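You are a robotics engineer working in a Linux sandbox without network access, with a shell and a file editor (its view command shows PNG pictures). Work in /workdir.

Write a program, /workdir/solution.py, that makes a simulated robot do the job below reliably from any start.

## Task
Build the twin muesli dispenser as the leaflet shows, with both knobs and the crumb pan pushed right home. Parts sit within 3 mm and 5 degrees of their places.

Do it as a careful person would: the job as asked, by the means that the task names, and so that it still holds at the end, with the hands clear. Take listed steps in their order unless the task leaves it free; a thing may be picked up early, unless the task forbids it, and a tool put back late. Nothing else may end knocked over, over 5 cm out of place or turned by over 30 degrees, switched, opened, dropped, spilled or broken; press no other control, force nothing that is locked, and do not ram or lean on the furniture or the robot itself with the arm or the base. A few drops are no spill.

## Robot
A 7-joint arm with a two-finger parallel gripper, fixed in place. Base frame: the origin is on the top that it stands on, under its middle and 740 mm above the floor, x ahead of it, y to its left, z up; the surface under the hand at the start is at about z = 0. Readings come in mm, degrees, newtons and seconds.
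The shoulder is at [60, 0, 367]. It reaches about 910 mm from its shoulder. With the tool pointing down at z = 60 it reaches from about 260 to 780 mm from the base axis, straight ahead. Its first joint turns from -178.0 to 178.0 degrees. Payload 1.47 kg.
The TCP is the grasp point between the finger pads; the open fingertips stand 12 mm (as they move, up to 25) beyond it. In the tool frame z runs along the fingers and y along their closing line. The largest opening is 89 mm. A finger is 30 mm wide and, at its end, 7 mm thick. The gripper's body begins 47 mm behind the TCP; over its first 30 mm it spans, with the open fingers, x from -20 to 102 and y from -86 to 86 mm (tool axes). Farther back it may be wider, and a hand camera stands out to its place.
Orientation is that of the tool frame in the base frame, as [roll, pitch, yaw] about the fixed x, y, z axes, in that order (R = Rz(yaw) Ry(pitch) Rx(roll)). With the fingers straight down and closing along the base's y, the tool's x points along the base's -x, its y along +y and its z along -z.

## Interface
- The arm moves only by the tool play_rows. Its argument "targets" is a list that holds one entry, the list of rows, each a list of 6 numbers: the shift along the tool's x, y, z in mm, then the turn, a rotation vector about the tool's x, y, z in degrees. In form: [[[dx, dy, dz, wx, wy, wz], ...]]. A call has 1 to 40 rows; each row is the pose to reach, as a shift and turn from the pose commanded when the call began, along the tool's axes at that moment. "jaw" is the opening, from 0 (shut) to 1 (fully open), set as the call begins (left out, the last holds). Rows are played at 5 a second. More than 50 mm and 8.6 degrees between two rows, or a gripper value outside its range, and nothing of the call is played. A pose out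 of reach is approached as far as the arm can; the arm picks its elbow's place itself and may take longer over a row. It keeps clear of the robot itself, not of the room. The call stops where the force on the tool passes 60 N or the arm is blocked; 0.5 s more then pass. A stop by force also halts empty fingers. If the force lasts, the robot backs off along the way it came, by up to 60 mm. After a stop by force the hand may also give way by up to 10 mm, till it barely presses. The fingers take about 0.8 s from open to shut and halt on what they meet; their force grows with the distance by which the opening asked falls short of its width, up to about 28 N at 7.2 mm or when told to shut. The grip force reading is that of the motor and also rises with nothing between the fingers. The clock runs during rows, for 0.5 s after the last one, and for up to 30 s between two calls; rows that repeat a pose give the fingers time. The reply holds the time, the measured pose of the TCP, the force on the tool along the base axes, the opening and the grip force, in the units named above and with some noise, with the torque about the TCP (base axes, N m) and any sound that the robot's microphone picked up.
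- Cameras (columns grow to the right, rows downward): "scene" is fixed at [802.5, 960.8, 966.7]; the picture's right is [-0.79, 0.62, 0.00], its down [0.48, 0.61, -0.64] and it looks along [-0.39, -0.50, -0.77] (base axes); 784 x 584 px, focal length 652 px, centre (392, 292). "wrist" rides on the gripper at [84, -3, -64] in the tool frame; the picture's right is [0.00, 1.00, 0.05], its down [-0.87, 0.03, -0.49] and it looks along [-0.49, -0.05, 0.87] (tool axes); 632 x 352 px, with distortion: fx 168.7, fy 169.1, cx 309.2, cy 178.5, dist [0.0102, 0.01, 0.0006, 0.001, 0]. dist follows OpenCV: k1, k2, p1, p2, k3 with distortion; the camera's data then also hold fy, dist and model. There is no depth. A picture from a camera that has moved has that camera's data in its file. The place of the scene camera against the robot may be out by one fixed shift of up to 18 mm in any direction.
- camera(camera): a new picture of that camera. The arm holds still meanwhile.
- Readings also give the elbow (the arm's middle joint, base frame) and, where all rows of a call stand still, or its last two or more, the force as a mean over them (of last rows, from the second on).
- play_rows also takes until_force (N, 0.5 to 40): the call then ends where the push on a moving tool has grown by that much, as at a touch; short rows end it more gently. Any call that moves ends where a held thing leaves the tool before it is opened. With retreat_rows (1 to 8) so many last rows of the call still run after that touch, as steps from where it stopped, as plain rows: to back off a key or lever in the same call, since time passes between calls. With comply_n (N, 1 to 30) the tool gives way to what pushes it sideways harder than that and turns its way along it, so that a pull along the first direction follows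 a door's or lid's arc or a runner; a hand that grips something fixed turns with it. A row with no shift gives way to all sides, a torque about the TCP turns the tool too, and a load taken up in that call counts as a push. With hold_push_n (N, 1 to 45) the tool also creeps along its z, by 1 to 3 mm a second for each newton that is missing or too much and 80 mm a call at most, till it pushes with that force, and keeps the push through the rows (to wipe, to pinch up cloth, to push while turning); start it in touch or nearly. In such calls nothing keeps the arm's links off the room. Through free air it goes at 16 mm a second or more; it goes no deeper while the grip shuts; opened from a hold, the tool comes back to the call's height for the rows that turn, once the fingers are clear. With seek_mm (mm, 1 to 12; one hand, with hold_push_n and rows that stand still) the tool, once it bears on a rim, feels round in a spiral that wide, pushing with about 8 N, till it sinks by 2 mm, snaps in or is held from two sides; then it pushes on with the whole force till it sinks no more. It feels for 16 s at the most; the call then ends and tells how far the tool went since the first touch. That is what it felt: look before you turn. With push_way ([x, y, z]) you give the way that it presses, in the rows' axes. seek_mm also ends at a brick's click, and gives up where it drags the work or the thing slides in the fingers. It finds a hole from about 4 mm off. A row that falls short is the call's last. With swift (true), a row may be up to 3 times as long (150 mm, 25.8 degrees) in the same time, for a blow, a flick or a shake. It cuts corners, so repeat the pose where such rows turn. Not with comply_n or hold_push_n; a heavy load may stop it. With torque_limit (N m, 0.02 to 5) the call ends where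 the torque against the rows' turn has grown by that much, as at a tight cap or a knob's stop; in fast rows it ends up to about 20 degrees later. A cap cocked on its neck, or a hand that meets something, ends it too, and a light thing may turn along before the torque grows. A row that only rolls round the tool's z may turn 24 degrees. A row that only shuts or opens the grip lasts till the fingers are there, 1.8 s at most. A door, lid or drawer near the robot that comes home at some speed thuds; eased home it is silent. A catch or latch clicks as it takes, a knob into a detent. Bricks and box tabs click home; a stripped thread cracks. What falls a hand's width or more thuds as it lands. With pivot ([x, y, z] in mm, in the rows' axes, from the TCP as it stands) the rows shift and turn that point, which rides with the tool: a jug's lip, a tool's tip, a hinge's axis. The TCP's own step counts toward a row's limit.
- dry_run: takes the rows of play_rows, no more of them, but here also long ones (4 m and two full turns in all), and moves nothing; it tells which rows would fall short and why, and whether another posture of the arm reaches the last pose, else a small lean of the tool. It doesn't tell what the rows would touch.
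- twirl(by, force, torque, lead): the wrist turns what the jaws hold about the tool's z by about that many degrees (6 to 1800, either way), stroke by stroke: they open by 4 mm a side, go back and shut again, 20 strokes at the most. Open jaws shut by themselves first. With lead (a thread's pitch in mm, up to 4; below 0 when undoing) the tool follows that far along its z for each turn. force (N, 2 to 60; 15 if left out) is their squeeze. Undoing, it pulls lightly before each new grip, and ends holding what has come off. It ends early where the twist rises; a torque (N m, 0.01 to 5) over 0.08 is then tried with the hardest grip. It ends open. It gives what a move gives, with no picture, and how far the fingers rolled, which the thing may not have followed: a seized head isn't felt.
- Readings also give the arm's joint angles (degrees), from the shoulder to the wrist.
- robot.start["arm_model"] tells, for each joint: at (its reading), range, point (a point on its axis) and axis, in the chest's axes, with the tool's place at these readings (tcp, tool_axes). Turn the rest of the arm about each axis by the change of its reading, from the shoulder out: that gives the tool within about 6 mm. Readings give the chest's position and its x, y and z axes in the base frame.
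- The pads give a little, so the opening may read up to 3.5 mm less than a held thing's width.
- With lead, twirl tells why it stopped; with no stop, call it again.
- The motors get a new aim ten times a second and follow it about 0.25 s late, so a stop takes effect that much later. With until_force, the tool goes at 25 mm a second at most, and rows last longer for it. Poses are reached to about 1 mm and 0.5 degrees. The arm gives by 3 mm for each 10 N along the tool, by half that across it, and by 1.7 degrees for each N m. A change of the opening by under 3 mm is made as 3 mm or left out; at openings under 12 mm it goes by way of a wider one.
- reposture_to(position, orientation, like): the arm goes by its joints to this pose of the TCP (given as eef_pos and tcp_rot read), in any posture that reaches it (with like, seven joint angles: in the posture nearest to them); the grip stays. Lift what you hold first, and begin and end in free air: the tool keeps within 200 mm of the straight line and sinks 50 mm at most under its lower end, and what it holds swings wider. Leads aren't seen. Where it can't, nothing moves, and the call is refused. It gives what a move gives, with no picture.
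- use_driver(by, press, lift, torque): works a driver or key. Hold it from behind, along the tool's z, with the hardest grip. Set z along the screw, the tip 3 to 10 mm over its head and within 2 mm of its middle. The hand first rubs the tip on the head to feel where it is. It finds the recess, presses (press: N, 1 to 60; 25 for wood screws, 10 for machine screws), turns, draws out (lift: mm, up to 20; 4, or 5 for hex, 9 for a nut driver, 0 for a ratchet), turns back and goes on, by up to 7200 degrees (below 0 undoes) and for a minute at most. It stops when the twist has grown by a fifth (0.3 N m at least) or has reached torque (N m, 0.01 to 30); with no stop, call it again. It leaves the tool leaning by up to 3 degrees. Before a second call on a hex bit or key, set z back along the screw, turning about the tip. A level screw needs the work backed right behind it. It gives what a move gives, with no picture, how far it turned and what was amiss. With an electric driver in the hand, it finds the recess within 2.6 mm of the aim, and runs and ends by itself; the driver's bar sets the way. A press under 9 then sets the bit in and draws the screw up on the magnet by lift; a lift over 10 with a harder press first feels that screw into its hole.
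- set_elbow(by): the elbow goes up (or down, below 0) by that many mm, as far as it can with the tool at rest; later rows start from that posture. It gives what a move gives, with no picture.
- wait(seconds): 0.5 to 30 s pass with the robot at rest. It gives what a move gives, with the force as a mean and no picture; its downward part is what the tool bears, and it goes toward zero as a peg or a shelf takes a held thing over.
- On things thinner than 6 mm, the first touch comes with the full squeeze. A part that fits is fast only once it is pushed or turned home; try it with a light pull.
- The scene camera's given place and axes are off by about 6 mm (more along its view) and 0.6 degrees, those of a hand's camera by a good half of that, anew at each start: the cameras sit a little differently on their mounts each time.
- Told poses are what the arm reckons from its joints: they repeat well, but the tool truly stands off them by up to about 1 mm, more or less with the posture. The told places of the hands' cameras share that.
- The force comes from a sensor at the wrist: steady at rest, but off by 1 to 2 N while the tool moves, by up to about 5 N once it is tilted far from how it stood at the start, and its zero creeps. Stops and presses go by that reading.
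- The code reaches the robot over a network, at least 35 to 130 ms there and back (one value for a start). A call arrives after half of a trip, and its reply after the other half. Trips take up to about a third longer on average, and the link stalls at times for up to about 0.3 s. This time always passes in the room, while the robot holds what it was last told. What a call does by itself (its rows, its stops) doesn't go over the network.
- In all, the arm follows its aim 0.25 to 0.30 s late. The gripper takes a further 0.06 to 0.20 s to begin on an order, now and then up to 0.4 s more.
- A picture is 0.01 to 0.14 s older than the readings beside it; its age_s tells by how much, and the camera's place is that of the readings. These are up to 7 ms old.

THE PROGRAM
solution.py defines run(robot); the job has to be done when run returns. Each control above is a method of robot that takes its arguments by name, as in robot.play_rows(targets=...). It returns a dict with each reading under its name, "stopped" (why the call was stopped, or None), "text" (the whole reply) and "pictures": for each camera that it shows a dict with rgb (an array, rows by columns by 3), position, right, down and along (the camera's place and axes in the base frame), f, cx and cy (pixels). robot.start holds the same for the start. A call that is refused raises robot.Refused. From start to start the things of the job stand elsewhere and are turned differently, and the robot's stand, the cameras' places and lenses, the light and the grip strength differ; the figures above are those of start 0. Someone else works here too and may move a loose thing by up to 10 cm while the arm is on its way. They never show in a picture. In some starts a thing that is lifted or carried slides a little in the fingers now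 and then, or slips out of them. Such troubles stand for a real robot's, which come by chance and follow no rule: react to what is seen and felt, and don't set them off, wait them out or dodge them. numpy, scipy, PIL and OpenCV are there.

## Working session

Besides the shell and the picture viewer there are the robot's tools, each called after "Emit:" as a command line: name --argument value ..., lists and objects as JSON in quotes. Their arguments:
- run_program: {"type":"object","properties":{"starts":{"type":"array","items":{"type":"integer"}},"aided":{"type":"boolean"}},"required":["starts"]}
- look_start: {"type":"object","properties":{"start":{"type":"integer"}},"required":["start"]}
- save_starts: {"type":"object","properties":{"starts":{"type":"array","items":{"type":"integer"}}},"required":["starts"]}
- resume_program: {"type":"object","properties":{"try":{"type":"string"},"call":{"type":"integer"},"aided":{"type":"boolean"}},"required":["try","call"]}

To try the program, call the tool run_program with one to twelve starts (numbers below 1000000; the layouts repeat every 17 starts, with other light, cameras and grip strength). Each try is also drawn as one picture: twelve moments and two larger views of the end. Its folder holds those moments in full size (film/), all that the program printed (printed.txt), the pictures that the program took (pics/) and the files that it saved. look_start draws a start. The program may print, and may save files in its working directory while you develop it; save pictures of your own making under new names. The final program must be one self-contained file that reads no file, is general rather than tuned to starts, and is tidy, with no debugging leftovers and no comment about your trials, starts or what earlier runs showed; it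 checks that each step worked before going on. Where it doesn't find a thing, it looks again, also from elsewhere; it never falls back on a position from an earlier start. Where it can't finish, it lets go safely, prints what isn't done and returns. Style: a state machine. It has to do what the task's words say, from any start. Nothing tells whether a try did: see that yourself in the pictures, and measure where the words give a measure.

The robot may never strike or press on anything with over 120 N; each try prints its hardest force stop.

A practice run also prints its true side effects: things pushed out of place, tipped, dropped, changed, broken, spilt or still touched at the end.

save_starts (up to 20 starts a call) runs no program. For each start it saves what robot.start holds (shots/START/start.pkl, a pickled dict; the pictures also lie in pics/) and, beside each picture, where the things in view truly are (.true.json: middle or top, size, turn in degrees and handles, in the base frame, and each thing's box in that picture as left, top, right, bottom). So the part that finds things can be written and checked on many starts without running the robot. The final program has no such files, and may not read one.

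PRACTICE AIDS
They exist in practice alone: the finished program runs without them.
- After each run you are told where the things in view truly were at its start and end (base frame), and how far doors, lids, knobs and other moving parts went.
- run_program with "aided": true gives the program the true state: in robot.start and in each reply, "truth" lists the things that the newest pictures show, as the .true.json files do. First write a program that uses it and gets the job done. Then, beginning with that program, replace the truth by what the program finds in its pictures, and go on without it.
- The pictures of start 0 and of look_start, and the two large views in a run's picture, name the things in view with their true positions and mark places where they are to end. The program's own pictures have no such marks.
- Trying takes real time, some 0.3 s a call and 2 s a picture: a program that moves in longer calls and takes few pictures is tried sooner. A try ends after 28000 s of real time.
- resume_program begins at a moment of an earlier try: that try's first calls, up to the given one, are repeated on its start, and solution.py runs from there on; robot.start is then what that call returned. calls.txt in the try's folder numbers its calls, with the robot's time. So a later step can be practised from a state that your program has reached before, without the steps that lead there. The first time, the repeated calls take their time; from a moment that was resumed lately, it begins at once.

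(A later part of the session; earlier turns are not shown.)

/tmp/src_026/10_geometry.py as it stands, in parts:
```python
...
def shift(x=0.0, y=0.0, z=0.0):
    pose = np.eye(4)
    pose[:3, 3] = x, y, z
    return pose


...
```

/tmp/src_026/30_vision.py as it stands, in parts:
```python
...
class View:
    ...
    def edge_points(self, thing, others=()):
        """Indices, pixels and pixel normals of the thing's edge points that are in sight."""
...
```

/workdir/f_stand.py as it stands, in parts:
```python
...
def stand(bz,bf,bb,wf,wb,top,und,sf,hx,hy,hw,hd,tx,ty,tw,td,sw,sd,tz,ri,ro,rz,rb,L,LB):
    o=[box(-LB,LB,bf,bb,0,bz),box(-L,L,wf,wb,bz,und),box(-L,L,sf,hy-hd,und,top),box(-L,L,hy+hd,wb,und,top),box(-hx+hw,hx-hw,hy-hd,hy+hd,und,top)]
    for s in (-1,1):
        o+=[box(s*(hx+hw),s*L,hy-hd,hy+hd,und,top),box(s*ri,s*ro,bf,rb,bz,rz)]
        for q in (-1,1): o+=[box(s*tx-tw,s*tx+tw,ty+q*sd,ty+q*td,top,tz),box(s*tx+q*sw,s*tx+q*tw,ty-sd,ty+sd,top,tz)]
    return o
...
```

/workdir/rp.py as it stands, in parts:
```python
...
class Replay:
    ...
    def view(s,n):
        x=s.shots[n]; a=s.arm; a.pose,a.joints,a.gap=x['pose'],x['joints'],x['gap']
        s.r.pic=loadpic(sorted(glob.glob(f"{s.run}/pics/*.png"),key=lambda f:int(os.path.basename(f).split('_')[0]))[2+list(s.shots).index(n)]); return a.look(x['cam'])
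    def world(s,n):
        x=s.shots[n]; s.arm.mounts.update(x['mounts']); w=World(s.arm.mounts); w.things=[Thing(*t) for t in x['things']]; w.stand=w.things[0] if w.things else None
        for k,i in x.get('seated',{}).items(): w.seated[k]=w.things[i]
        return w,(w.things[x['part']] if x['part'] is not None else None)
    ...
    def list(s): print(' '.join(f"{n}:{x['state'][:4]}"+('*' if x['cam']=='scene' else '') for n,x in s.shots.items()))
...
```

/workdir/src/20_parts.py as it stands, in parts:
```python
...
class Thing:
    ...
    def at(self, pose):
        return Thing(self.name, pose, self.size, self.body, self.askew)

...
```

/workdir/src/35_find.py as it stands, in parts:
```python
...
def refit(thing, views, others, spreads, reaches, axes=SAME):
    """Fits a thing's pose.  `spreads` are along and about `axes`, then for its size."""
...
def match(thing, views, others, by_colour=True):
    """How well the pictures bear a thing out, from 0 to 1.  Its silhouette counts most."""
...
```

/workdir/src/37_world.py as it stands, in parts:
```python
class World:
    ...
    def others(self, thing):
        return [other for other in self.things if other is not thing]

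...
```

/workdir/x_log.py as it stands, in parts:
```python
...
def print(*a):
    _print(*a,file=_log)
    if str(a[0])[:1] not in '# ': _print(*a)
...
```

```bash
cd /workdir; cat src/35_find.py src/50_plan.py
```

```text
# --------------------------------------------------------------------------
# Finding things
# --------------------------------------------------------------------------

def nudge(values):
    return shift(*values[:3]) @ turn(*values[3:6])


def thinned(items, count):
    return items[np.linspace(0, len(items) - 1, min(count, len(items))).astype(int)]


def grid(frame, half_x, half_y, step):
    """Points that cover a rectangle around the origin of a frame."""
    x, y = np.meshgrid(np.arange(-half_x, half_x + 1, step), np.arange(-half_y, half_y + 1, step))
    return carry(frame, np.column_stack([x.ravel(), y.ravel(), np.zeros(x.size)]))


def best_views(thing, views, others, count):
    """The views that show the thing best, each from another place."""
    points, chosen = thing.world(thinned(thing.shape.skin, 30)), []
    others = [other for other in others if other is not thing]
    worth = [view.sees(points, others).mean() ** 2 * view.detail(thing.middle) for view in views]
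    for k in np.argsort(worth)[::-1]:
        if worth[k] > 0.05 and all(length(views[k].eye - view.eye) > 10 for view in chosen):
            chosen.append(views[k])
    return chosen[:count]


def refit(thing, views, others, spreads, reaches, axes=SAME):
    """Fits a thing's pose.  `spreads` are along and about `axes`, then for its size."""
    pose, size, pivot = thing.pose, thing.size, shift(*thing.middle - axes[:3, 3]) @ axes

    def apply(values):
        thing.pose = pivot @ nudge(values) @ inverse(pivot) @ pose
        thing.size = size + values[6:].sum()

    fit_edges([(thing, view) for view in views], others, apply, spreads, reaches)


def match(thing, views, others, by_colour=True):
    """How well the pictures bear a thing out, from 0 to 1.  Its silhouette counts most."""
    edges, weights, colours = [[0]], [[8]], []
    for view in views:
        index, pixels, normals = view.edge_points(thing, others)
        if len(index):
            points = thing.shape.outline.points[index]
            edges.append(view.edge_strength(pixels, normals))
            inner = thing.body.hides(points, 2 * points - thing.local(view.eye))
            weights.append(np.where(inner, 0.35, 1) * (1 - 0.75 * view.glare(pixels)))
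        if thing.shape.hue and by_colour:
            points = thing.world(thing.shape.core)
            points = points[view.sees(points, [other for other in others if other is not thing])]
            hues = sample(view.hue(thing.shape.hue), view.project(points)[0]) / 255
            colours.append(hues.sum() / (len(points) + 5))
    # Glare washes colours out, so the best views decide.
    colour = ramp(np.mean(sorted(colours)[-3:]), -0.05, 0.28) if colours else 1
    return np.average(np.concatenate(edges), weights=np.concatenate(weights)) * colour


def lettering(tag, views, others):
    """How much paler a tag is along its writing than along the same strip of its lower half."""
    contrasts, weights = [0], [0.05]
    for view in views:
        facing = unit(tag.local(view.eye) - tag.body.middle)[1]
        strips = tag.world([(x, 2 * np.sign(facing), z) for z in (29.5, 15.5) for x in range(-16, 17, 2)])
        if view.sees(strips, others).all():
            upper, lower = np.log(sample(view.tone, view.project(strips)[0]).min(1)).reshape(2, -1)
            contrasts.append(np.percentile(upper - lower, 30))
            weights.append((facing * view.detail(tag.middle)) ** 2)
    return np.average(contrasts, weights=weights)


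def rough_match(thing, turns, spots, view):
    """A quick measure of fit in one view, for the thing in each turn at each spot."""
    outline, matrix = thing.shape.outline, view.matrix
    eyes = ((view.eye - spots - turns[:, None, :3, 3]) @ turns[:, :3, :3]).reshape(-1, 3) / thing.size
    cameras = np.repeat((matrix @ turns)[:, None], len(spots), 1).astype(np.float32)
    cameras[..., 3] += spots @ matrix[:, :3].T
    cameras = cameras.reshape(-1, 3, 4)
    aspects, scores = np.rint(unit(eyes) * 2.4) @ (49, 7, 1), np.zeros(len(eyes))
    for aspect in np.unique(aspects):
        alike = np.flatnonzero(aspects == aspect)
        eye = eyes[alike].mean(0)
        index = np.flatnonzero(outline.showing(eye))
        if not thing.shape.clear:
            index = index[~thing.body.hides(outline.points[index], eye)]
        index = thinned(index, 56)
        points = np.vstack([outline.points[index].T * thing.size, np.ones(len(index))]).astype(np.float32)
        ways = outline.ways[index].T.astype(np.float32)
        for batch in np.array_split(alike, len(alike) // 1000 + 1):
            rows = cameras[batch].swapaxes(0, 1)
            (u, v, depth), (du, dv, deeper) = rows @ points, rows[..., :3] @ ways
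            u, v = (u, v) / np.maximum(depth, 1)
            scores[batch] = view.near_lines.take(view.cells(u, v, du - u * deeper, dv - v * deeper)).mean(1)
    return scores.reshape(len(turns), len(spots)) / 127


def guesses(thing, turns, spots, views, others, count):
    """The likeliest poses of a thing among these turns and spots, as things."""
    turns = np.array(turns)
    middles = spots + thing.at(turns[0]).middle
    worth = np.array([view.sees(middles, others) * view.detail(middles) for view in views])
    used = (worth > 0) & (worth >= np.sort(worth, 0)[-4:][0])
    colour = np.ones(len(spots))
    if thing.shape.hue:
        colours = [(seen > 0) * view.hue_near(thing.shape.hue, middles)
                   for view, seen in zip(views, worth)]
        colour = np.sort(colours, 0)[-4:].mean(0)
        used &= colour > 0.2
    scores = np.zeros((len(turns), len(spots)))
    for view, use in zip(views, used):
        scores[:, use] += rough_match(thing, turns, spots[use], view)
    scores *= ramp(colour, -0.3, 0.4) / (used.sum(0) + 0.5)
    found = []
    while len(found) < count and scores.max(initial=0) > 0.05:
        way, spot = np.unravel_index(scores.argmax(), scores.shape)
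        found.append(thing.at(shift(*spots[spot]) @ turns[way]))
        scores[np.ix_([apart(other, turns[way])[1] < 25 for other in turns],
                      length(spots - spots[spot]) < 8 + thing.body.radius / 5)] = 0
    return found


def resting_turns(thing, rest, step):
    """The thing lying in one way, turned about the upright in steps of so many degrees."""
    rest = thing.at(SAME).frame(rest)
    repeats = any(apart(HALF_TURN @ rest, rest @ twin)[1] < 1 for twin in thing.shape.twins)
    span = 180 if repeats else 360
    count = round(span / step)
    return [turn(z=span * k / count) @ rest for k in range(count)]


def nearest_twin(thing, pose):
    """Of the poses in which the thing looks as it does, the one that is turned most like this one."""
    return min((thing.pose @ twin for twin in thing.shape.twins), key=lambda twin: apart(twin, pose)[1])


def mismatch(thing, pose):
    """Distance and angle by which the thing is off a pose."""
    return length(thing.middle - thing.at(pose).middle), apart(nearest_twin(thing, pose), pose)[1]


def misfit(part, seat):
    """The same for a part in its seat, where wheels and knobs are free to spin."""
    distance, angle = mismatch(part, seat)
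    if part.name in ("wheel", "knob"):
        angle = np.degrees(np.arccos(min(1, abs(part.pose[:3, 1] @ seat[:3, 1]))))
    return distance, angle


def overlap(thing, other):
    """How deep one thing reaches into the other's bounds."""
    if length(thing.middle - other.middle) > thing.body.radius * thing.size + other.body.radius * other.size:
        return 0
    planes = other.body.wrapping
    points = other.local(thing.world(thinned(thing.shape.skin, 300)))
    return -(points @ planes[:, :3].T + planes[:, 3]).max(1).min()
# --------------------------------------------------------------------------
# Planning grasps and paths
# --------------------------------------------------------------------------

UP = np.array([0.0, 0.0, 1.0])
OVER_ALL = 180  # above this height, the hand passes over any loose thing
HIGH = 340  # and from this one it looks over the table
STAND_OFF = 55  # from here the hand takes its last look at a part

# How the hand comes to a part and leaves it.  `back` leads the empty hand away,
# `legs` the loaded one; `empty` and `loaded` are the (pose, joints) at their free ends.
Visit = namedtuple("Visit", "cost contact opening back legs empty loaded")
Plan = namedtuple("Plan", "cost part goal grip take hold pick put")


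def cost_of(plan):
    return plan.cost if plan else 1000.0


def lean(pose):
    """The tool's angle from straight down."""
    return np.degrees(np.arccos(np.clip(-pose[2, 2], -1, 1)))


def hand_room(body, poses, points):
    """The least distance, up to 10 mm, between the points and the hand at these poses."""
    room = 10.0
    for pose in poses:
        local = carry(inverse(pose), points)
        local = local[((local > body.corners.min(0) - room) & (local < body.corners.max(0) + room)).all(1)]
        near = sum(((local > solid.min(0) - room) & (local < solid.max(0) + room)).all(1)
                   for solid in body.solids)
        room = body.distance(local[near > 0]).min(initial=room)
        if room < 0:
            break
    return room


def to_segment(points, a, b):
    share = np.clip(np.sum((points - a) * (b - a), -1) / length(b - a) ** 2, 0, 1)
    return length(points - a - share[..., None] * (b - a))


class Planner:
    """Plans among a fixed set of obstacles."""

    PEDESTAL_SKIN = PEDESTAL.body.skin(10)

    def __init__(self, arm, things, table):
        self.chain, self.lens, self.things, self.table = arm.chain, arm.lens, things, table
        self.points = np.vstack([self.PEDESTAL_SKIN] + [thing.world(thing.shape.bounds) for thing in things])
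        self.tree = cKDTree(self.points, balanced_tree=False)
        self.visits = {}  # those that have been worked out so far

    def hand_room(self, poses, gap):
        body = hand_body(round(gap), self.lens)
        lowest = min(carry(pose, body.corners)[:, 2].min() for pose in poses)
        near = self.points[length(self.points - poses[0][:3, 3]) < 380]
        return min(lowest - self.table + 1.5, hand_room(body, poses, near))

    def room(self, points, limit):
        """The least distance, up to the limit, from the points to any obstacle."""
        points = points.reshape(-1, 3)
        return min(limit, self.tree.query(points, distance_upper_bound=limit)[0].min(),
                   points[:, 2].min() - self.table)

    def arm_room(self, joints, riders):
        """The room around the limbs in these postures, and between them and what rides on the tool."""
        limbs, shoulder = self.chain.limbs(joints), self.chain.shoulder
        rooms = [self.room(np.linspace(a, b, 7), radius + 40) - radius for a, b, radius in limbs]
        riders = self.riding(joints, thinned(riders, 200))
        rooms.append(to_segment(riders, shoulder * (1, 1, 0), shoulder).min() - 55)
        rooms.append(to_segment(riders, shoulder, limbs[0][1][:, None]).min() - 45)
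        return min(rooms)

    def riding(self, joints, points):
        tools = self.chain.place(joints)[0]
        return points @ tools[:, :3, :3].swapaxes(1, 2) + tools[:, None, :3, 3]

    def route(self, start, end, gap, load):
        """Postures that lead safely from one to the other; `load` are points that ride on the tool."""
        riders = np.vstack([hand_skin(round(gap), self.lens), load])

        def room(joints):
            points = self.riding(joints, riders)
            return min(self.room(points, 40), self.arm_room(joints, riders),
                       30 + points[..., 2].min() - lowest)

        lowest = min(self.table + OVER_ALL, self.riding(np.array([start, end]), riders)[..., 2].min() - 10)
        at_ends = room(np.array([start, end]))
        best, enough = (min(4, at_ends - 3), None), min(28, at_ends - 3)
        for stops in self.detours(start, end):
            stops = [start, *stops, end]
            least = min(room(np.linspace(a, b, int(np.abs(b - a) @ (4, 4, 2, 3, 1, 2, 1) / 11) + 2))
                        for a, b in zip(stops, stops[1:]))
            if least > best[0]:
                best = least, stops[1:]
                if least >= enough:
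                    break
        return best[1]

    def detours(self, start, end):
        """Ever higher stops between two postures."""
        yield []
        for height in (260, 340, 420, 500, 580):
            stops = []
            for joints in (start, end):
                pose = self.chain.place(joints)[0]
                radius = np.clip(length((pose[:3, 3] - self.chain.shoulder)[:2]), 320, 600)
                pose[:3, 3] = self.chain.around(self.chain.bearing(pose[:3, 3]), radius,
                                                max(height, pose[2, 3]))[:3, 3]
                raised, reached = self.chain.solve(pose, joints)
                if reached:
                    stops.append(raised)
                    yield [raised]
            yield stops
        for arch in ((-5, 0, 115, 0, 70), (-5, 0, 95, 0, 90), (5, 0, 65, 0, 110)):
            stops = [np.array([joints[0], *arch, joints[6]]) for joints in (start, end)]
            yield from ([stops[0]], [stops[1]], stops)

    def posture(self, contact, paths, gap):
        """The best posture at `contact` that can follow all the paths: its cost, and where each ends."""
        best, riders = (np.inf, None), hand_skin(round(gap), self.lens)
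        for joints in self.chain.postures(contact):
            cost, ends, passed = self.chain.strain(joints), [], [joints]
            for path, least in paths:
                postures = self.chain.follow(path, joints) if cost < best[0] else []
                if len(postures) < least:
                    break
                cost += 3 * (len(path) - len(postures))
                ends.append((path[len(postures) - 1], postures[-1]))
                passed += postures
            else:
                room = self.arm_room(np.array(passed), riders)
                cost += 0.06 * max(0, 30 - room) ** 2
                if room > 5 and cost < best[0]:
                    best = cost, ends
        return best

    def viewpoint(self, pose):
        """The same for the open hand at one pose."""
        return self.posture(pose, [([pose], 1)], WIDEST)

    @staticmethod
    def way_out(contact, legs, rise):
        """Poses that lead from a contact along some legs and then up, and how many of them are a must."""
        path = [contact]
        for leg in legs:
            path += between(path[-1], shift(*leg) @ path[-1], 14)
        return path[1:] + between(path[-1], shift(z=rise) @ path[-1], 28), len(path)

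    def lift(self, part):
        """The legs along which a part comes clear: straight up, or else out from under something."""
        skin = part.world(thinned(part.shape.skin, 300))
        near = [thing for thing in [PEDESTAL, *self.things]
                if length((thing.middle - part.middle)[:2]) < thing.body.radius + part.body.radius + 100]
        options = [np.array([30 * UP])] + [np.array([rise * UP, turn(z=heading(part.pose) + angle)[:3, 0] * reach])
                                           for reach in (25, 60, 120) for rise in (12, 0.5) for angle in range(0, 360, 45)]
        for legs in options:
            points = np.vstack([skin + pose[:3, 3] for pose in self.way_out(SAME, [*legs, 150 * UP], 1)[0]])
            if all(thing.body.distance(thing.local(points)).min() > -2.5 for thing in near):
                return legs
        return options[0]

    def visit(self, part, grasp, width, legs):
        """How to take or leave the part where it is.  With it, the hand moves along the legs."""
        contact = part.pose @ grasp
        if not self.chain.postures(contact):
            return None
        loaded = self.way_out(contact, legs, max(45, OVER_ALL + self.table - part.foot - legs[:, 2].sum()))
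        room = self.hand_room([contact] + loaded[0], width)
        if room < 1.5:
            return None
        options, skin = [], part.world(part.shape.skin)
        for (spare, cost), back in itertools.product(((20, 0), (13, 3), (7, 10), (30, 5)), (-contact[:3, 2], UP)):
            opening, back = min(width + spare, WIDEST), back * STAND_OFF
            empty = self.way_out(contact, [back], max(30, OVER_ALL + 20 + self.table - contact[2, 3] - back[2]))
            poses = [contact] + empty[0]
            if hand_room(hand_body(round(opening), self.lens), poses[:5], skin) > 2.5:
                least = min(room, self.hand_room(poses, opening))
                if least > 1.5:
                    options.append((cost + max(0, 7 - least) ** 2, opening, back, empty))
                if least >= min(room, 7):
                    break
        for cost, opening, back, empty in sorted(options, key=lambda option: option[0]):
            strain, ends = self.posture(contact, (empty, loaded), opening)
            if ends:
                return Visit(cost + strain, contact, opening, back, legs, *ends)
        return None

    @staticmethod
    def grasps(part, skews):
        """Each way to grip the part as it lies: (cost, grip, tool pose to take it, to hold it).

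        The poses are in the part's frame.  They differ where the pads come at it
        askew, so that it turns square to them as it is lifted.
        """
        found = {}
        for grip, twin, angle, flip, skew in itertools.product(
                part.shape.grips, part.shape.twins, range(-180, 180, 15), (SAME, HALF_TURN), skews):
            frame = part.at(twin).frame(grip.frame) @ turn(y=angle) @ shift(x=12 * grip.shallow * np.sign(angle)) @ flip
            if lean(part.pose @ frame) < 65 and not (grip.shallow and skew):
                grip = grip._replace(width=grip.width * part.size)
                for rank, bite in enumerate(grip.bites):
                    depth = shift(z=bite * part.size - fingertip(grip.width))
                    take = frame @ turn(x=skew) @ depth
                    found[tuple(take.round(2).flat)] = grip.cost + 8 * rank + 2 * abs(skew), grip, take, frame @ depth
        return found.values()

    def transfer(self, part, goals, legs, shunned, skews=(0,)):
        """The best plan that takes the part to one of the goals, avoiding the shunned tool poses."""
        def unease(pose):
            repeats = sum(max(apart(pose, other)) < 5 for other in shunned)
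            return (lean(pose) / 11) ** 2 + 15 * max(0, -pose[2, 0]) + 40 * repeats

        def visit(pose, grasp, width, way):
            key = tuple(np.concatenate([pose @ grasp, part.at(pose).middle, way], axis=None).round(2))
            if key not in self.visits:
                self.visits[key] = self.visit(part.at(pose), grasp, width, way)
            return self.visits[key]

        options, best, lift = [], None, self.lift(part)
        for cost, grip, take, hold in self.grasps(part, skews):
            cost += unease(part.pose @ take)
            for goal in goals:
                if lean(goal @ hold) < 80:
                    blind = 30 * max(0, -(goal @ hold)[:2, 0] @ unit(legs[0])[:2])
                    options.append((cost + unease(goal @ hold) + blind, goal, grip, take, hold))
        for cost, goal, grip, take, hold in sorted(options, key=lambda option: option[0]):
            if cost + 3 >= cost_of(best):
                break
            pick = visit(part.pose, take, grip.width, lift)
            put = cost + cost_of(pick) < cost_of(best) and visit(goal, hold, grip.width, legs)
            if cost + cost_of(pick) + cost_of(put) < cost_of(best):
                best = Plan(cost + pick.cost + put.cost, part, goal, grip, take, hold, pick, put)
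        return best

    def push(self, point, stroke):
        """How the shut fingertips can come to a point and push it on by a level stroke."""
        way, options = unit(stroke), []
        for side, tilt, roll in itertools.product((0, -20, 20, -40, 40), (10, 20, 30, 45, 60), (0, 90, 180, 270)):
            tool = turn(z=np.degrees(np.arctan2(way[1], way[0])) + side) @ turn(y=-tilt) @ DOWN @ turn(z=roll)
            corners = carry(tool, np.vstack(finger_solids(0)))
            foremost = corners[corners @ way > (corners @ way).max() - 0.1].mean(0)
            if foremost @ tool[:3, 2] > fingertip(0) - 5:
                options.append((abs(side) + tilt / 2, shift(*point - foremost) @ tool))
        best = None
        for cost, contact in sorted(options, key=lambda option: option[0]):
            ahead = between(contact, shift(*stroke) @ contact, 14)
            empty = self.way_out(contact, [-15 * way], max(60, OVER_ALL + 20 + self.table - contact[2, 3]))
            room = self.hand_room(ahead + [contact] + empty[0], 0) if cost < cost_of(best) else 0
            if room > 3:
                strain, ends = self.posture(contact, (empty, (ahead, len(ahead))), 0)
                cost += strain + max(0, 9 - room) ** 2
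                if cost < cost_of(best):
                    best = Visit(cost, contact, 0, -15 * way, [stroke], *ends)
        return best

    def lookouts(self, subject, count, joints):
        """(Pose, joints) for close looks at a thing from different sides."""
        options, chosen, point = [], [], subject.middle
        others = [thing for thing in self.things if thing is not subject and not thing.shape.clear]
        for side, distance, roll in itertools.product(range(0, 360, 30), (170, 250, 320), (0, 90, -90, 180)):
            sight = shift(*point) @ turn(z=side) @ turn(y=33) @ shift(z=distance) @ DOWN
            pose = sight @ turn(z=roll) @ turn(y=18) @ shift(*np.negative(self.lens))
            hand = carry(pose, hand_skin(round(WIDEST), self.lens))
            if (hand[:, 2].min() > self.table + OVER_ALL and self.room(hand, 40) > 35
                    and not any(thing.hides(point[None] + 25 * UP, sight[:3, 3]) for thing in others)):
                cost, ends = self.viewpoint(pose)
                if ends:
                    options.append((cost + distance / 4, side, ends[0]))
        while options and len(chosen) < count:
            _, side, end = min(options, key=lambda option: (
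                option[0] + np.abs(option[2][1] - joints).max() / 15
                + sum(max(0, 100 - abs(wrap(option[1] - other))) for other, _ in chosen)))
            chosen.append((side, end))
            joints = end[1]
        return [end for _, end in chosen]


class Strategy:
    """Decides which part is moved next, and where to."""

    EASY, HARD = 68, 160  # costs of plans

    def __init__(self, arm, world):
        self.arm, self.world = arm, world
        self.shunned = []  # tool poses at which something went wrong
        self.cleared = []  # poses of parts that will stay within reach

    def planner(self, without=None, things=None):
        things = [thing for thing in things or self.world.things if thing is not without]
        return Planner(self.arm, things, self.world.table)

    def fitting(self, part, step, planner):
        return planner.transfer(part, self.world.goals(step), self.world.legs(step), self.shunned)

    def at_its_turn(self, part, step):
        """A planner for the time when all else up to this kind of part is fitted."""
        last = max(k for k, other in enumerate(STEPS) if other.part == part.name)
        fitted = [Thing(other.part, self.world.seat(other), part.size)
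                  for other in STEPS[:last + 1] if other is not step]
        gone = {thing.name for thing in fitted} - {part.name}
        return self.planner(part, fitted + [thing for thing in self.world.things if thing.name not in gone])

    def parking_spots(self, part, planner):
        """Some spots where the part, lying as it does, has room and is easy to reach."""
        radius = length((part.world(part.body.corners) - part.middle)[:, :2]).max()
        spots = self.world.free_spots(radius)
        room = np.minimum(cKDTree(planner.points[:, :2]).query(spots[:, :2])[0] - radius, 90)
        worth = room - np.abs(length((spots - self.arm.chain.shoulder)[:, :2]) - 430) / 4
        chosen = []
        for k in np.argsort(-worth):
            if room[k] > 12 and all(length(spots[k] - spot) > 90 for spot in chosen):
                chosen.append(spots[k])
        return chosen[:4]

    def parking(self, part, step, limits):
        """A plan that sets the part down where its step will cost less than the first limit that can be met."""
        now, later = self.planner(part), self.at_its_turn(part, step)
        for limit, rest in itertools.product(limits, part.shape.rests):
            for spot in self.parking_spots(part.at(rest), now):
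                parked = [part.at(shift(*spot) @ pose) for pose in resting_turns(part, rest, 45)]
                goals = [thing.pose @ twin for thing in parked
                         if cost_of(self.fitting(thing, step, later)) < limit for twin in part.shape.twins]
                plan = now.transfer(part, goals, self.world.legs(None), self.shunned, (0, -15, 15))
                if plan:
                    return plan
        return None

    def next_move(self, steps):
        """The next plan with its step; without one if it only moves a part to a better place."""
        for step in steps if "crumb pan" in self.world.seated else []:
            for part in self.world.loose(step.part) if step.part in ("hopper", "lid") else []:
                if step.part != steps[0].part and not any(max(apart(part.pose, pose)) < 12 for pose in self.cleared):
                    self.cleared.append(part.pose)
                    if cost_of(self.fitting(part, step, self.at_its_turn(part, step))) > self.EASY:
                        plan = self.parking(part, step, [self.EASY])
                        if plan:
                            return plan, None

        due, parts = [step for step in steps if step.part == steps[0].part], self.world.loose(steps[0].part)
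        if not parts:
            return None, None
        plans = [[self.fitting(part, step, planner) for step in due]
                 for part, planner in zip(parts, map(self.planner, parts))]
        pairings = [[(plans[k][j], due[j]) for k, j in zip(order, range(len(due)))]
                    for order in itertools.permutations(range(len(parts)))]
        pairing = min(pairings, key=lambda pairs: sum(cost_of(plan) for plan, _ in pairs))
        plan, step = min(pairing, key=lambda pair: cost_of(pair[0]))
        if plan:
            return plan, step

        # Nothing fits as it lies: move such a part, or else a neighbour that is in the way.
        movable = [(part, step) for step in steps for part in self.world.loose(step.part)
                   if any(length(part.middle - other.middle) < 200 for other in parts)]
        plans = (self.parking(part, step, [self.EASY, self.HARD]) for part, step in dict(movable).items())
        return next(filter(None, plans), None), None
```

```bash
cd /workdir; ls; ls runs | tail -30; cat rp.py x_log.py lg.sh ed.py build.py
```

```text
a.txt
b.txt
base.py
both.sh
build.py
crop.py
dev.py
ed.py
f_more.py
f_parts.py
f_stand.py
lg.sh
m14.pkl
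mont.py
pics
rp.py
runs
shapefit.py
shots
solution.py
src
start0
t.py
t2.py
t3.py
t_creep.py
t_end.py
t_find.py
t_held.py
t_hist.py
t_inhand.py
t_knob.py
t_plan.py
t_slide.py
t_stat.py
t_sv.py
tr.py
truemounts.pkl
v
x_aid.py
x_log.py
x_sg.py
x_stop.py
x_survey.py
x_t.py
021_start47
021_start48
021_start49
021_start50
022_start34
022_start38
022_start39
023_start39
024_start37
024_start38
024_start42
024_start46
024_start47
024_start50
025_start50
026_start37
026_start40
026_start42
026_start43
026_start44
026_start48
027_start37
028_start37
029_start37
030_start52
030_start53
030_start56
030_start58
030_start62
030_start66
from tr import *
class Replay:
    def __init__(s,run):
        s.run=run=glob.glob(f'runs/*{run}')[0] if not run.startswith('runs') else run
        s.L=pickle.load(open(f'{run}/log.pkl','rb')); s.r=Fake(); s.r.start=s.L['start']; s.arm=Arm(s.r); s.shots={x['n']:x for x in s.L['shots']}
    def view(s,n):
        x=s.shots[n]; a=s.arm; a.pose,a.joints,a.gap=x['pose'],x['joints'],x['gap']
        s.r.pic=loadpic(sorted(glob.glob(f"{s.run}/pics/*.png"),key=lambda f:int(os.path.basename(f).split('_')[0]))[2+list(s.shots).index(n)]); return a.look(x['cam'])
    def world(s,n):
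        x=s.shots[n]; s.arm.mounts.update(x['mounts']); w=World(s.arm.mounts); w.things=[Thing(*t) for t in x['things']]; w.stand=w.things[0] if w.things else None
        for k,i in x.get('seated',{}).items(): w.seated[k]=w.things[i]
        return w,(w.things[x['part']] if x['part'] is not None else None)
    def truth(s,n,size): return [x for x in (true_thing(t,size) for t in s.shots[n]['truth'] or []) if x]
    def list(s): print(' '.join(f"{n}:{x['state'][:4]}"+('*' if x['cam']=='scene' else '') for n,x in s.shots.items()))
    def show(s,ns,out='v/a.png',cols=2,k=1,over=True):
        ims=[]
        for n in ns:
            w,p=s.world(n); v=s.view(n); ims.append(draw(v,w.things if over else [],w.things,k))
        mont(ims,cols,out,labels=ns)
if __name__=='__main__':
    R=Replay(sys.argv[1])
    if len(sys.argv)>2: R.show([abs(int(a)) for a in sys.argv[2:]],over=int(sys.argv[2])>0)
    else: R.list()
# ---- DEV logging
import pickle,re,time
np.set_printoptions(precision=1,suppress=True,linewidth=200)
_print=print; _log=open('log.txt','w',buffering=1)
def print(*a):
    _print(*a,file=_log)
    if str(a[0])[:1] not in '# ': _print(*a)
LOG=dict(shots=[]); J=[None,'']
NAMES={'crumb pan':'pan','paddle wheel':'wheel','portion knob':'knob','hopper lid':'lid','dispenser stand':'stand','parts rest':'rest','hopper holder':'holder'}
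def six(T): return np.r_[T[:3,3],turn_vector(T)]
class Spy:
    def __init__(s,r): s.r=r; s.start=r.start; s.Refused=r.Refused; s.n=0
    def __getattr__(s,k):
        def f(**a):
            j=J[0]
            try: o=getattr(s.r,k)(**a); s.n+=1
            except s.Refused as e: print("    refused",k,e,j.arm.joints.round(),np.round(a.get("like",0))); raise
            if k=='camera':
                w=j.world; arm=j.arm
                LOG['shots'].append(dict(n=s.n,cam=a['camera'],state=J[1],pose=arm.pose,joints=arm.joints,gap=arm.gap,truth=o.get('truth'),hold=j.hold,step=j.step and j.step.label,
                    part=w.things.index(j.part) if j.part in w.things else None,things=[(t.name,t.pose,t.size) for t in w.things],mounts=dict(arm.mounts),seated={k:w.things.index(t) for k,t in w.seated.items()}))
            else:
                extra={x:o[x] for x in o if x not in ('stopped','text','clock','eef_pos','tcp_rot','force','wrist_torque','finger_gap','grip_force','joint angles','elbow','truth','pictures','chest position','chest axes') and 'mean' not in x and 'joints allow' not in x and 'stopped in' not in x and 'played' not in x}
                if o['stopped'] or extra: print(f'    #{s.n} {k}',(o['stopped'] or '')[:70],extra or '','F',o.get('force'))
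            return o
        return f
NOTE=[]
def true_thing(t,size):
    n=NAMES.get(t['name'],t['name'])
    if n not in SHAPES: return None
    R=turn(z=t['yaw'])
    if n=='leaflet': size=t['size'][0]/443
    if n=='hopper' and t['tilt']>45:
        h=t['foot_top_z'][1]-t['foot_top_z'][0]; R=R@(turn(x=-90) if h<98*size else turn(y=90))
    if n=='holder' and t['tilt']>100: R=R@DOWN
    return Thing(n,shift(*t['centre'])@R@shift(*-SHAPES[n].body.middle*size),size)
def judge(w):
    T=[t for x in LOG['shots'][-40 if J[1]=='search' else -2:] for t in x['truth'] or [] if 'centre' in t]; o=[]
    for t in w.things:
        d=min([length(t.middle-x['centre']) for x in T if NAMES.get(x['name'],x['name'])==t.name]+[999])
        if d>4 and t.name not in('leaflet','holder') or t.score<.5 and t.shape.grips and J[1]=='search': o.append(f"{t.name}:{d:.0f}mm|{t.score*100:.0f}")
    return ' '.join(o)+f' missing {w.missing()}'
def f1(v): return ','.join(f'{round(float(x),1)+0:g}' if abs(x)<9.9 else f'{x:.0f}' for x in v)
def spy_state(name):
    f=getattr(Job,name)
    def g(s):
        J[:]=s,name; t=time.process_time(); a=s.arm; x=''; r=None
        try: r=f(s); return r
        finally:
            if name=='choose' and s.plan and r==State.APPROACH: x=f"== {s.step.label if s.step else 'park '+s.part.name} cost {s.plan.cost:.0f} w{s.plan.grip.width:.0f} lean {lean(s.plan.pick.contact):.0f},{lean(s.plan.put.contact):.0f}"
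            if name=='search' or name=='approach' and not r: x=judge(s.world)
            if name=='grasp': x=f"gap {a.gap}"
            if name=='insert' and s.hold is not None: x=f"off {f1(((a.pose@inverse(s.hold))-s.goal)[:3,3]@s.world.stand.pose[:3,:3])}"
            print(f"#{a.robot.n} {name}>{r and r.name[:4]} {x} "+' '.join(NOTE)+(f" cpu{time.process_time()-t:.0f}" if time.process_time()-t>6 else '')); NOTE.clear()
            if name in('check','recover','survey','search'): LOG['start']=a.robot.start; pickle.dump(LOG,open('log.pkl','wb'))
    setattr(Job,name,g)
def spy_fit(name):
    f=getattr(World,name)
    def g(s,*a,**k):
        t=s.stand if 'stand' in name else a[0]; p=s.seat(a[1]) if 'seat' in name else t.pose; m=t.at(p).middle; r=f(s,*a,**k)
        R=J[0].arm.pose[:3,:3] if 'held' in name else s.stand.pose[:3,:3]
        if 'held' in name: t=t.at(s.seen)
        q=min((t.pose@w for w in t.shape.twins),key=lambda q:apart(p,q)[1])
        d=np.r_[(t.middle-m)@R,turn_vector(q@inverse(p))@R]
        NOTE.append(f"{name[7:] or t.name[:4]}[{f1(d[[0,2,4]] if 'held' in name else d if 'seat' in name else d[[0,1,5]])}|{float(r)*100:.0f}]"); return r
    setattr(World,name,g)
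for _s in ('follow','follow_held','follow_stand','follow_seated'): spy_fit(_s)
_creep=Job.creep
def creep(s,end,way,free,*x,**kw):
    a=s.arm; take=a.take; tr=[]; R=s.world.stand.pose[:3,:3]
    def t(*k): take(*k); tr.append(np.r_[(a.pose[:3,3]-end)@R,(a.force-free)@R])
    a.take=t; r='?'
    try: r=_creep(s,end,way,free,*x,**kw); return r
    finally:
        del a.take; LOG.setdefault('creeps',[]).append((a.robot.n,s.step and s.step.label,np.array(tr)))
        if tr: NOTE.append(f"creep({f1([r]) if isinstance(r,float) else r} Fmax {f1(abs(np.array(tr))[:,3:].max(0))})")
Job.creep=creep
for _s in State:
    if hasattr(Job,_s.name.lower()): spy_state(_s.name.lower())
def final(j):
    import resource
    T=j.arm.robot.r.camera(camera='scene').get('truth') or []; w=j.world; o=[]
    T=T+[t for x in LOG['shots'][-6:] for t in x['truth'] or []]
    st=[t for t in T if 'stand' in t['name']]
    if st:
        S=shift(*st[0]['centre']-w.stand.middle)@w.stand.pose
        for s in STEPS:
            m=Thing(s.part,w.stand.at(S).frame(s.seat),w.stand.size).middle
            c=[t for t in T if NAMES.get(t['name'],t['name'])==s.part]
            if not c: o.append(s.label+' unseen'); continue
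            t=min(c,key=lambda t:length(m-t['centre'])); d=(t['centre']-m)@S[:3,:3]; a=(t['yaw']-st[0]['yaw']+90)%180-90; tl=(t['tilt']+45)%90-45
            if length(d)>2.4 or abs(a)>2 or abs(tl)>2: o.append(f"{s.label}[{f1(d)};{a:.0f},{tl:.0f}]")
    print('END',*o,'mem',resource.getrusage(resource.RUSAGE_SELF).ru_maxrss//1000)
_sway=World.sway
def sway(s,t,*a):
    r=_sway(s,t,*a); NOTE.append(f"sway {r:.1f}/{[x['tilt'] for x in LOG['shots'][-1]['truth'] or [] if x['name']==t.name]}"); return r
World.sway=sway
_centre=Job.centre
def centre(s,f):
    _centre(s,f); NOTE.append(f"centre({f1(np.array(s.walls)-np.mean(s.walls[:2]))})")
Job.centre=centre
_seek=Arm.seek
def seek(s,way):
    p=s.pose; _seek(s,way); NOTE.append(f"SEEK({f1((s.pose-p)[:3,3])})")
Arm.seek=seek
def run(robot):
    try: Job(Spy(robot)).run()
    finally:
        try: final(J[0])
        except Exception as e: print('judge failed',repr(e))
        LOG['start']=robot.start; pickle.dump(LOG,open('log.pkl','wb'))
# lg.sh RUN from to
awk -v a=$2 -v b=$3 '/^ *#[0-9]/{n=$1; sub("#","",n); n+=0} n>=a && n<=b' runs/*$1/log.txt | sed -E 's/ Fmax [^)]*//g; s/stopped in row 3: it sank.*touch.:/seek/' | grep -vE 'release>|withdraw>|grasp>CARR' | cut -c1-${4:-190}
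def sub(p,a,b):
    s=open(p).read(); assert s.count(a)>=1,(p,a); open(p,'w').write(s.replace(a,b))
def cut(p,a,b,new):
    s=open(p).read(); i=s.index(a); j=s.index(b,i+1) if b else len(s); open(p,'w').write(s[:i]+new+s[j:])
PARTS,ROBOT,VIS,FIND,WORLD,ARM,PLAN,JOB=['src/%s.py'%n for n in ('20_parts','25_robot','30_vision','35_find','37_world','40_arm','50_plan','60_job')]
import glob,sys
s='\n\n'.join(open(f).read() for f in sorted(glob.glob('/workdir/src/*.py'))+sys.argv[1:])
open('/workdir/solution.py','w').write(s); compile(s,'s','exec'); print(len(s.splitlines()),'lines')
```

```bash
cd /workdir; cat t_knob.py t_inhand.py; cat x_t.py | head -60; cat x_stop.py
```

```text
from rp import *
for run in sorted(glob.glob(sys.argv[1]+'/log.pkl')):
    R=Replay(run[:-8]); C=R.L.get('creeps',[]); before=None; prev=None; ns=list(R.shots)
    for i,(n,x) in enumerate(R.shots.items()):
        if 'knob' not in (x['step'] or '') or x['part'] is None: continue
        w,p=R.world(n); T=[t for m in (n,n-1) if m in R.shots for t in R.shots[m]['truth'] or [] if 'knob' in t['name'] and length(p.middle-t['centre'])<15]
        if not T: continue
        t=T[0]
        if x['state']=='approach': before=t['tilt'],((t['centre']-p.middle)@p.pose[:3,1]).round(1),(t['centre']-p.middle)[2].round(1)
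        if x['state']=='carry' and x['cam']=='scene' and (i+1==len(ns) or ns[i+1]>n+10):
            nxt=ns[i+1] if i+1<len(ns) else 9999; c=[c for c in C if n<c[0]<nxt]
            h=x['hold']; pad=carry(h,(0,0,15))[1]
            print(run[5:16],n,f"pad y {pad:.1f} lean {lean(x['pose']):.0f} before",*before,'held',t['tilt'],f"believed {90+np.degrees(p.pose[2,1]):.1f}",((t['centre']-p.middle)@w.stand.pose[:3,:3]).round(1),'creeps',len(c),'rubs',sum((k[2][:,4]<-1).sum() for k in c if len(k[2])))
from rp import *
for run in sys.argv[2:]:
    R=Replay(run); ns=list(R.shots); C=R.L['creeps']
    for s in STEPS:
        if not any(k in s.label for k in sys.argv[1].split(',')): continue
        o=[]
        for n in ns:
            x=R.shots[n]
            if x['step']==s.label and x['state']=='carry' and x['cam']=='scene' or x['step']==s.label and x['state']=='release':
                w,p=R.world(n); T=[t for m in (n,n-1) if m in R.shots for t in R.shots[m]['truth'] or [] if NAMES.get(t['name'],t['name'])==s.part]
                if not T: o.append(f'{n}:?'); continue
                t=min(T,key=lambda t:length(p.middle-t['centre'])); o.append(f"{n}:{((t['centre']-p.middle)@w.stand.pose[:3,:3]).round(1)} {t['tilt']}°")
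        print(run[5:],s.label,*o)
import pickle,types
def run(robot):
    np.set_printoptions(precision=1,suppress=True,linewidth=200)
    arm=Arm.__new__(Arm); arm.robot=robot; arm.take(robot.start,pose_of(robot.start))
    S,G=np.array(SG); R=S[:3,:3]; way=-UP; rng=np.random.default_rng(0)
    r=robot.reposture_to(position=(arm.pose[:3,3]+(0,0,5)).tolist(),orientation=robot.start['tcp_rot'],like=arm.joints.tolist()); centre=arm.pose; arm.take(r,shift(z=5)@centre)
    def tilt(): return min([t for t in robot.camera(camera='scene')['truth']+robot.camera(camera='wrist')['truth'] if 'tag' in t['name']],key=lambda t:length(t['centre']-G[:3,3]))
    Job.goal=G; j=Job.__new__(Job); j.arm=arm; j.world=types.SimpleNamespace(stand=types.SimpleNamespace(pose=S))
    for k in range(8):
        arm.settle(shift(*R@(0,rng.uniform(-.5,.5),5))@centre)
        if k==0:
            arm.move_by(12*UP,3); free=arm.force
        j.creep(centre[:3,3],way,free,9)
        arm.move_by(0.5*UP); tr=[]; take=arm.take
        def t(*a): take(*a); tr.append(np.r_[(carry(arm.pose,(0,0,40))-G[:3,3])@R[:,1],((arm.force-free)@R)[1:]])
        arm.take=t; j.centre(free); del arm.take
        if k<0: print(np.array(tr).T)
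        F=(arm.force-free)@R
        arm.open_to(24); robot.wait(seconds=1); a=tilt()
        print(len(tr),np.round(j.walls-G[:3,3]@R[:,1],2).tolist(),F,a['tilt'],round(float((a['centre']-G[:3,3])@R[:,1]),1))
        arm.open_to(0); arm.move_by(5*UP,3)
Job.search=lambda s: State.DONE
```

```bash
cd /workdir; export OMP_NUM_THREADS=1 OPENBLAS_NUM_THREADS=1; cat tr.py; cat > t_stand.py <<'E'
from rp import *
for run in sys.argv[1:]:
    R=Replay(run); ns=list(R.shots); o=[]
    for n in ns:
        x=R.shots[n]
        if x['cam']=='scene' and x['state'] in('carry','check','revisit') and n-1 in R.shots:
            w,p=R.world(n); vs=[R.view(n-1),R.view(n)]; oth=w.others(w.stand); st=w.stand.at(w.stand.pose)
            refit(st,vs,oth,(3,3,0,0,0,1.5),(7,5,3,2,1.5))
            off=st.at(shift(25,20)@st.pose); refit(off,vs,oth,(3,3,0,0,0,1.5),(7,5,3,2,1.5))
            o.append([match(st,vs,oth),match(st,vs[:1],oth),match(st,vs[1:],oth),len(vs[1].edge_points(st,oth)[0]),match(off,vs,oth),match(off,vs[1:],oth)])
    o=np.array(o); np.set_printoptions(precision=2,suppress=True)
    print(run,len(o),'min',o.min(0),'med',np.median(o,0),'max',o.max(0))
E
(python3 t_stand.py 030_start52 030_start53 030_start56 026_start37 026_start40 026_start42 > a.txt &  python3 t_stand.py 030_start58 030_start62 030_start66 026_start43 026_start44 026_start48 > b.txt; wait); cat a.txt b.txt
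```

```text
from dev import *
NAMES={'crumb pan':'pan','paddle wheel':'wheel','portion knob':'knob','hopper lid':'lid','dispenser stand':'stand','parts rest':'rest','hopper holder':'holder'}
def true_thing(t,size):
    n=NAMES.get(t['name'],t['name'])
    if n not in SHAPES: return None
    R=turn(z=t['yaw'])
    if n=='leaflet': size=t['size'][0]/443
    if n=='hopper' and t['tilt']>45:
        h=t['foot_top_z'][1]-t['foot_top_z'][0]; R=R@(turn(x=-90) if h<98*size else turn(y=90))
    if n=='holder' and t['tilt']>100: R=R@DOWN
    return Thing(n,shift(*t['centre'])@R@shift(*-SHAPES[n].body.middle*size),size)
def truths(lists):
    T={}
    for l in lists:
        for t in l or []: T[(t['name'],round(t['centre'][0]/30),round(t['centre'][1]/30))]=t
    size=[t for t in T.values() if 'stand' in t['name']][0]['size'][0]/320
    out=[]
    for t in T.values():
        x=true_thing(t,size)
        if x and not any(o.name==x.name and length(o.middle-x.middle)<10 for o in out): out.append(x)
    return out
class Fake:
    def camera(s,camera): return dict(pictures={camera:s.pic})
def load(run):
    D=pickle.load(open(f'runs/{run}/survey.pkl','rb')); r=Fake(); r.start=D['start']; arm=Arm(r); V=[]
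    for s in D['shots']:
        arm.pose,arm.joints,arm.gap,r.pic=s['pose'],s['joints'],s['gap'],s['pic']; V.append(arm.look(s['cam']))
    T=[s['truth'] for s in D['shots']]
    return arm,V,truths(T) if any(T) else None
def err(t,T):
    c=[x for x in T if x.name==t.name]
    if not c: return np.full(3,999.),999
    x=min(c,key=lambda x:length(x.middle-t.middle))
    return t.middle-x.middle,min(apart(t.pose@w,x.pose)[1] for w in t.shape.twins)
def loadw(run):
    arm,V,T=load(run); L,m=pickle.load(open(f'runs/{run}/world.pkl','rb')); arm.mounts.update(m)
    w=World(arm.mounts); w.things=[Thing(*x) for x in L]; w.stand=w.things[0]; return arm,V,T,w
def patch(v,t,size=150,pad=1.25):
    p=v.project(t.middle)[0]; r=max(length(v.project(t.world(t.body.corners))[0]-p).max()*pad,8); k=size/2/r
    return cv2.warpAffine(v.rgb[:,:,::-1],np.array([[k,0,size/2-k*p[0]],[0,k,size/2-k*p[1]]]),(size,size),flags=cv2.INTER_CUBIC)
def topview(things,centre,half=260,size=420,extra=()):
    im=np.full((size,size,3),255,np.uint8); k=size/2/half
    P=lambda p:np.rint(np.stack([(p[:,1]-centre[1])*k+size/2,(p[:,0]-centre[0])*k+size/2],1)).astype(np.int32)
    col=dict(chute=(0,0,220),wheel=(220,80,0),hopper=(180,180,0),rest=(0,150,200),holder=(0,150,200),hand=(0,160,0))
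    for t in [PEDESTAL,*things,*extra]:
        for s in t.body.solids: cv2.polylines(im,[cv2.convexHull(P(t.world(s)))],True,col.get(t.name,(60,60,60)),1,cv2.LINE_AA)
    cv2.circle(im,tuple(map(int,P(np.array([[60.,0]]))[0])),int(50*k),(0,0,0),2); return im
def world_of(i):
    g=sorted(glob.glob(f'runs/*_start{i}/survey.pkl'))
    if g: arm,V,T=load(g[0].split('/')[1])
    else:
        r=Fake(); r.start=pickle.load(open(f'runs/021_start{i+34}/log.pkl','rb'))['start']; arm=Arm(r)
        T=[Thing(*x) for x in pickle.load(open(f'runs/021_start{i+34}/world.pkl','rb'))[0]]
    st=[t for t in T if t.name=='stand'][0]
    for t in T:
        if i%17==8 and t.name=='hopper' and t.pose[2,2]<.5: t.pose=shift(*t.middle)@HALF_TURN@shift(*-t.middle)@t.pose
    if not any(t.name=='leaflet' for t in T): T.append(Thing('leaflet',st.pose@shift(378,289),1))
    return arm,T,st
030_start52 47 min [  0.54   0.34   0.53 361.     0.08   0.08] med [  0.65   0.64   0.59 542.     0.1    0.11] max [  0.7    0.74   0.63 684.     0.19   0.19]
030_start53 64 min [  0.08   0.     0.08 271.     0.04   0.04] med [  0.67   0.56   0.67 459.     0.25   0.26] max [  0.72   0.67   0.71 612.     0.32   0.32]
030_start56 43 min [  0.58   0.12   0.5  248.     0.17   0.12] med [  0.66   0.61   0.62 472.     0.31   0.28] max [  0.72   0.73   0.7  575.     0.36   0.35]
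026_start37 44 min [  0.58   0.33   0.53 252.     0.05   0.06] med [  0.72   0.62   0.69 387.5    0.1    0.1 ] max [  0.76   0.73   0.74 546.     0.16   0.13]
026_start40 39 min [  0.55   0.12   0.55 382.     0.07   0.06] med [  0.69   0.6    0.66 511.     0.09   0.09] max [  0.74   0.69   0.71 668.     0.13   0.12]
026_start42 46 min [  0.55   0.2    0.53 267.     0.12   0.13] med [  0.67   0.58   0.66 452.     0.19   0.19] max [  0.72   0.68   0.73 601.     0.35   0.31]
030_start58 43 min [  0.54   0.18   0.54 384.     0.09   0.09] med [  0.68   0.64   0.62 537.     0.13   0.11] max [  0.72   0.74   0.67 698.     0.18   0.14]
030_start62 43 min [  0.53   0.12   0.53 269.     0.06   0.07] med [  0.69   0.6    0.67 452.     0.11   0.1 ] max [  0.74   0.73   0.7  585.     0.19   0.16]
030_start66 53 min [  0.55   0.24   0.55 368.     0.24   0.22] med [  0.66   0.62   0.63 509.     0.33   0.29] max [  0.72   0.73   0.65 695.     0.39   0.34]
026_start43 39 min [  0.56   0.     0.52 294.     0.13   0.13] med [  0.71   0.63   0.69 436.     0.18   0.18] max [  0.77   0.73   0.76 539.     0.23   0.22]
026_start44 39 min [  0.62   0.09   0.63 423.     0.11   0.12] med [  0.71   0.61   0.7  539.     0.15   0.15] max [  0.74   0.7    0.71 722.     0.19   0.17]
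026_start48 42 min [  0.55   0.     0.56 217.     0.07   0.07] med [  0.72   0.64   0.69 423.     0.11   0.11] max [  0.76   0.74   0.72 554.     0.17   0.15]
```

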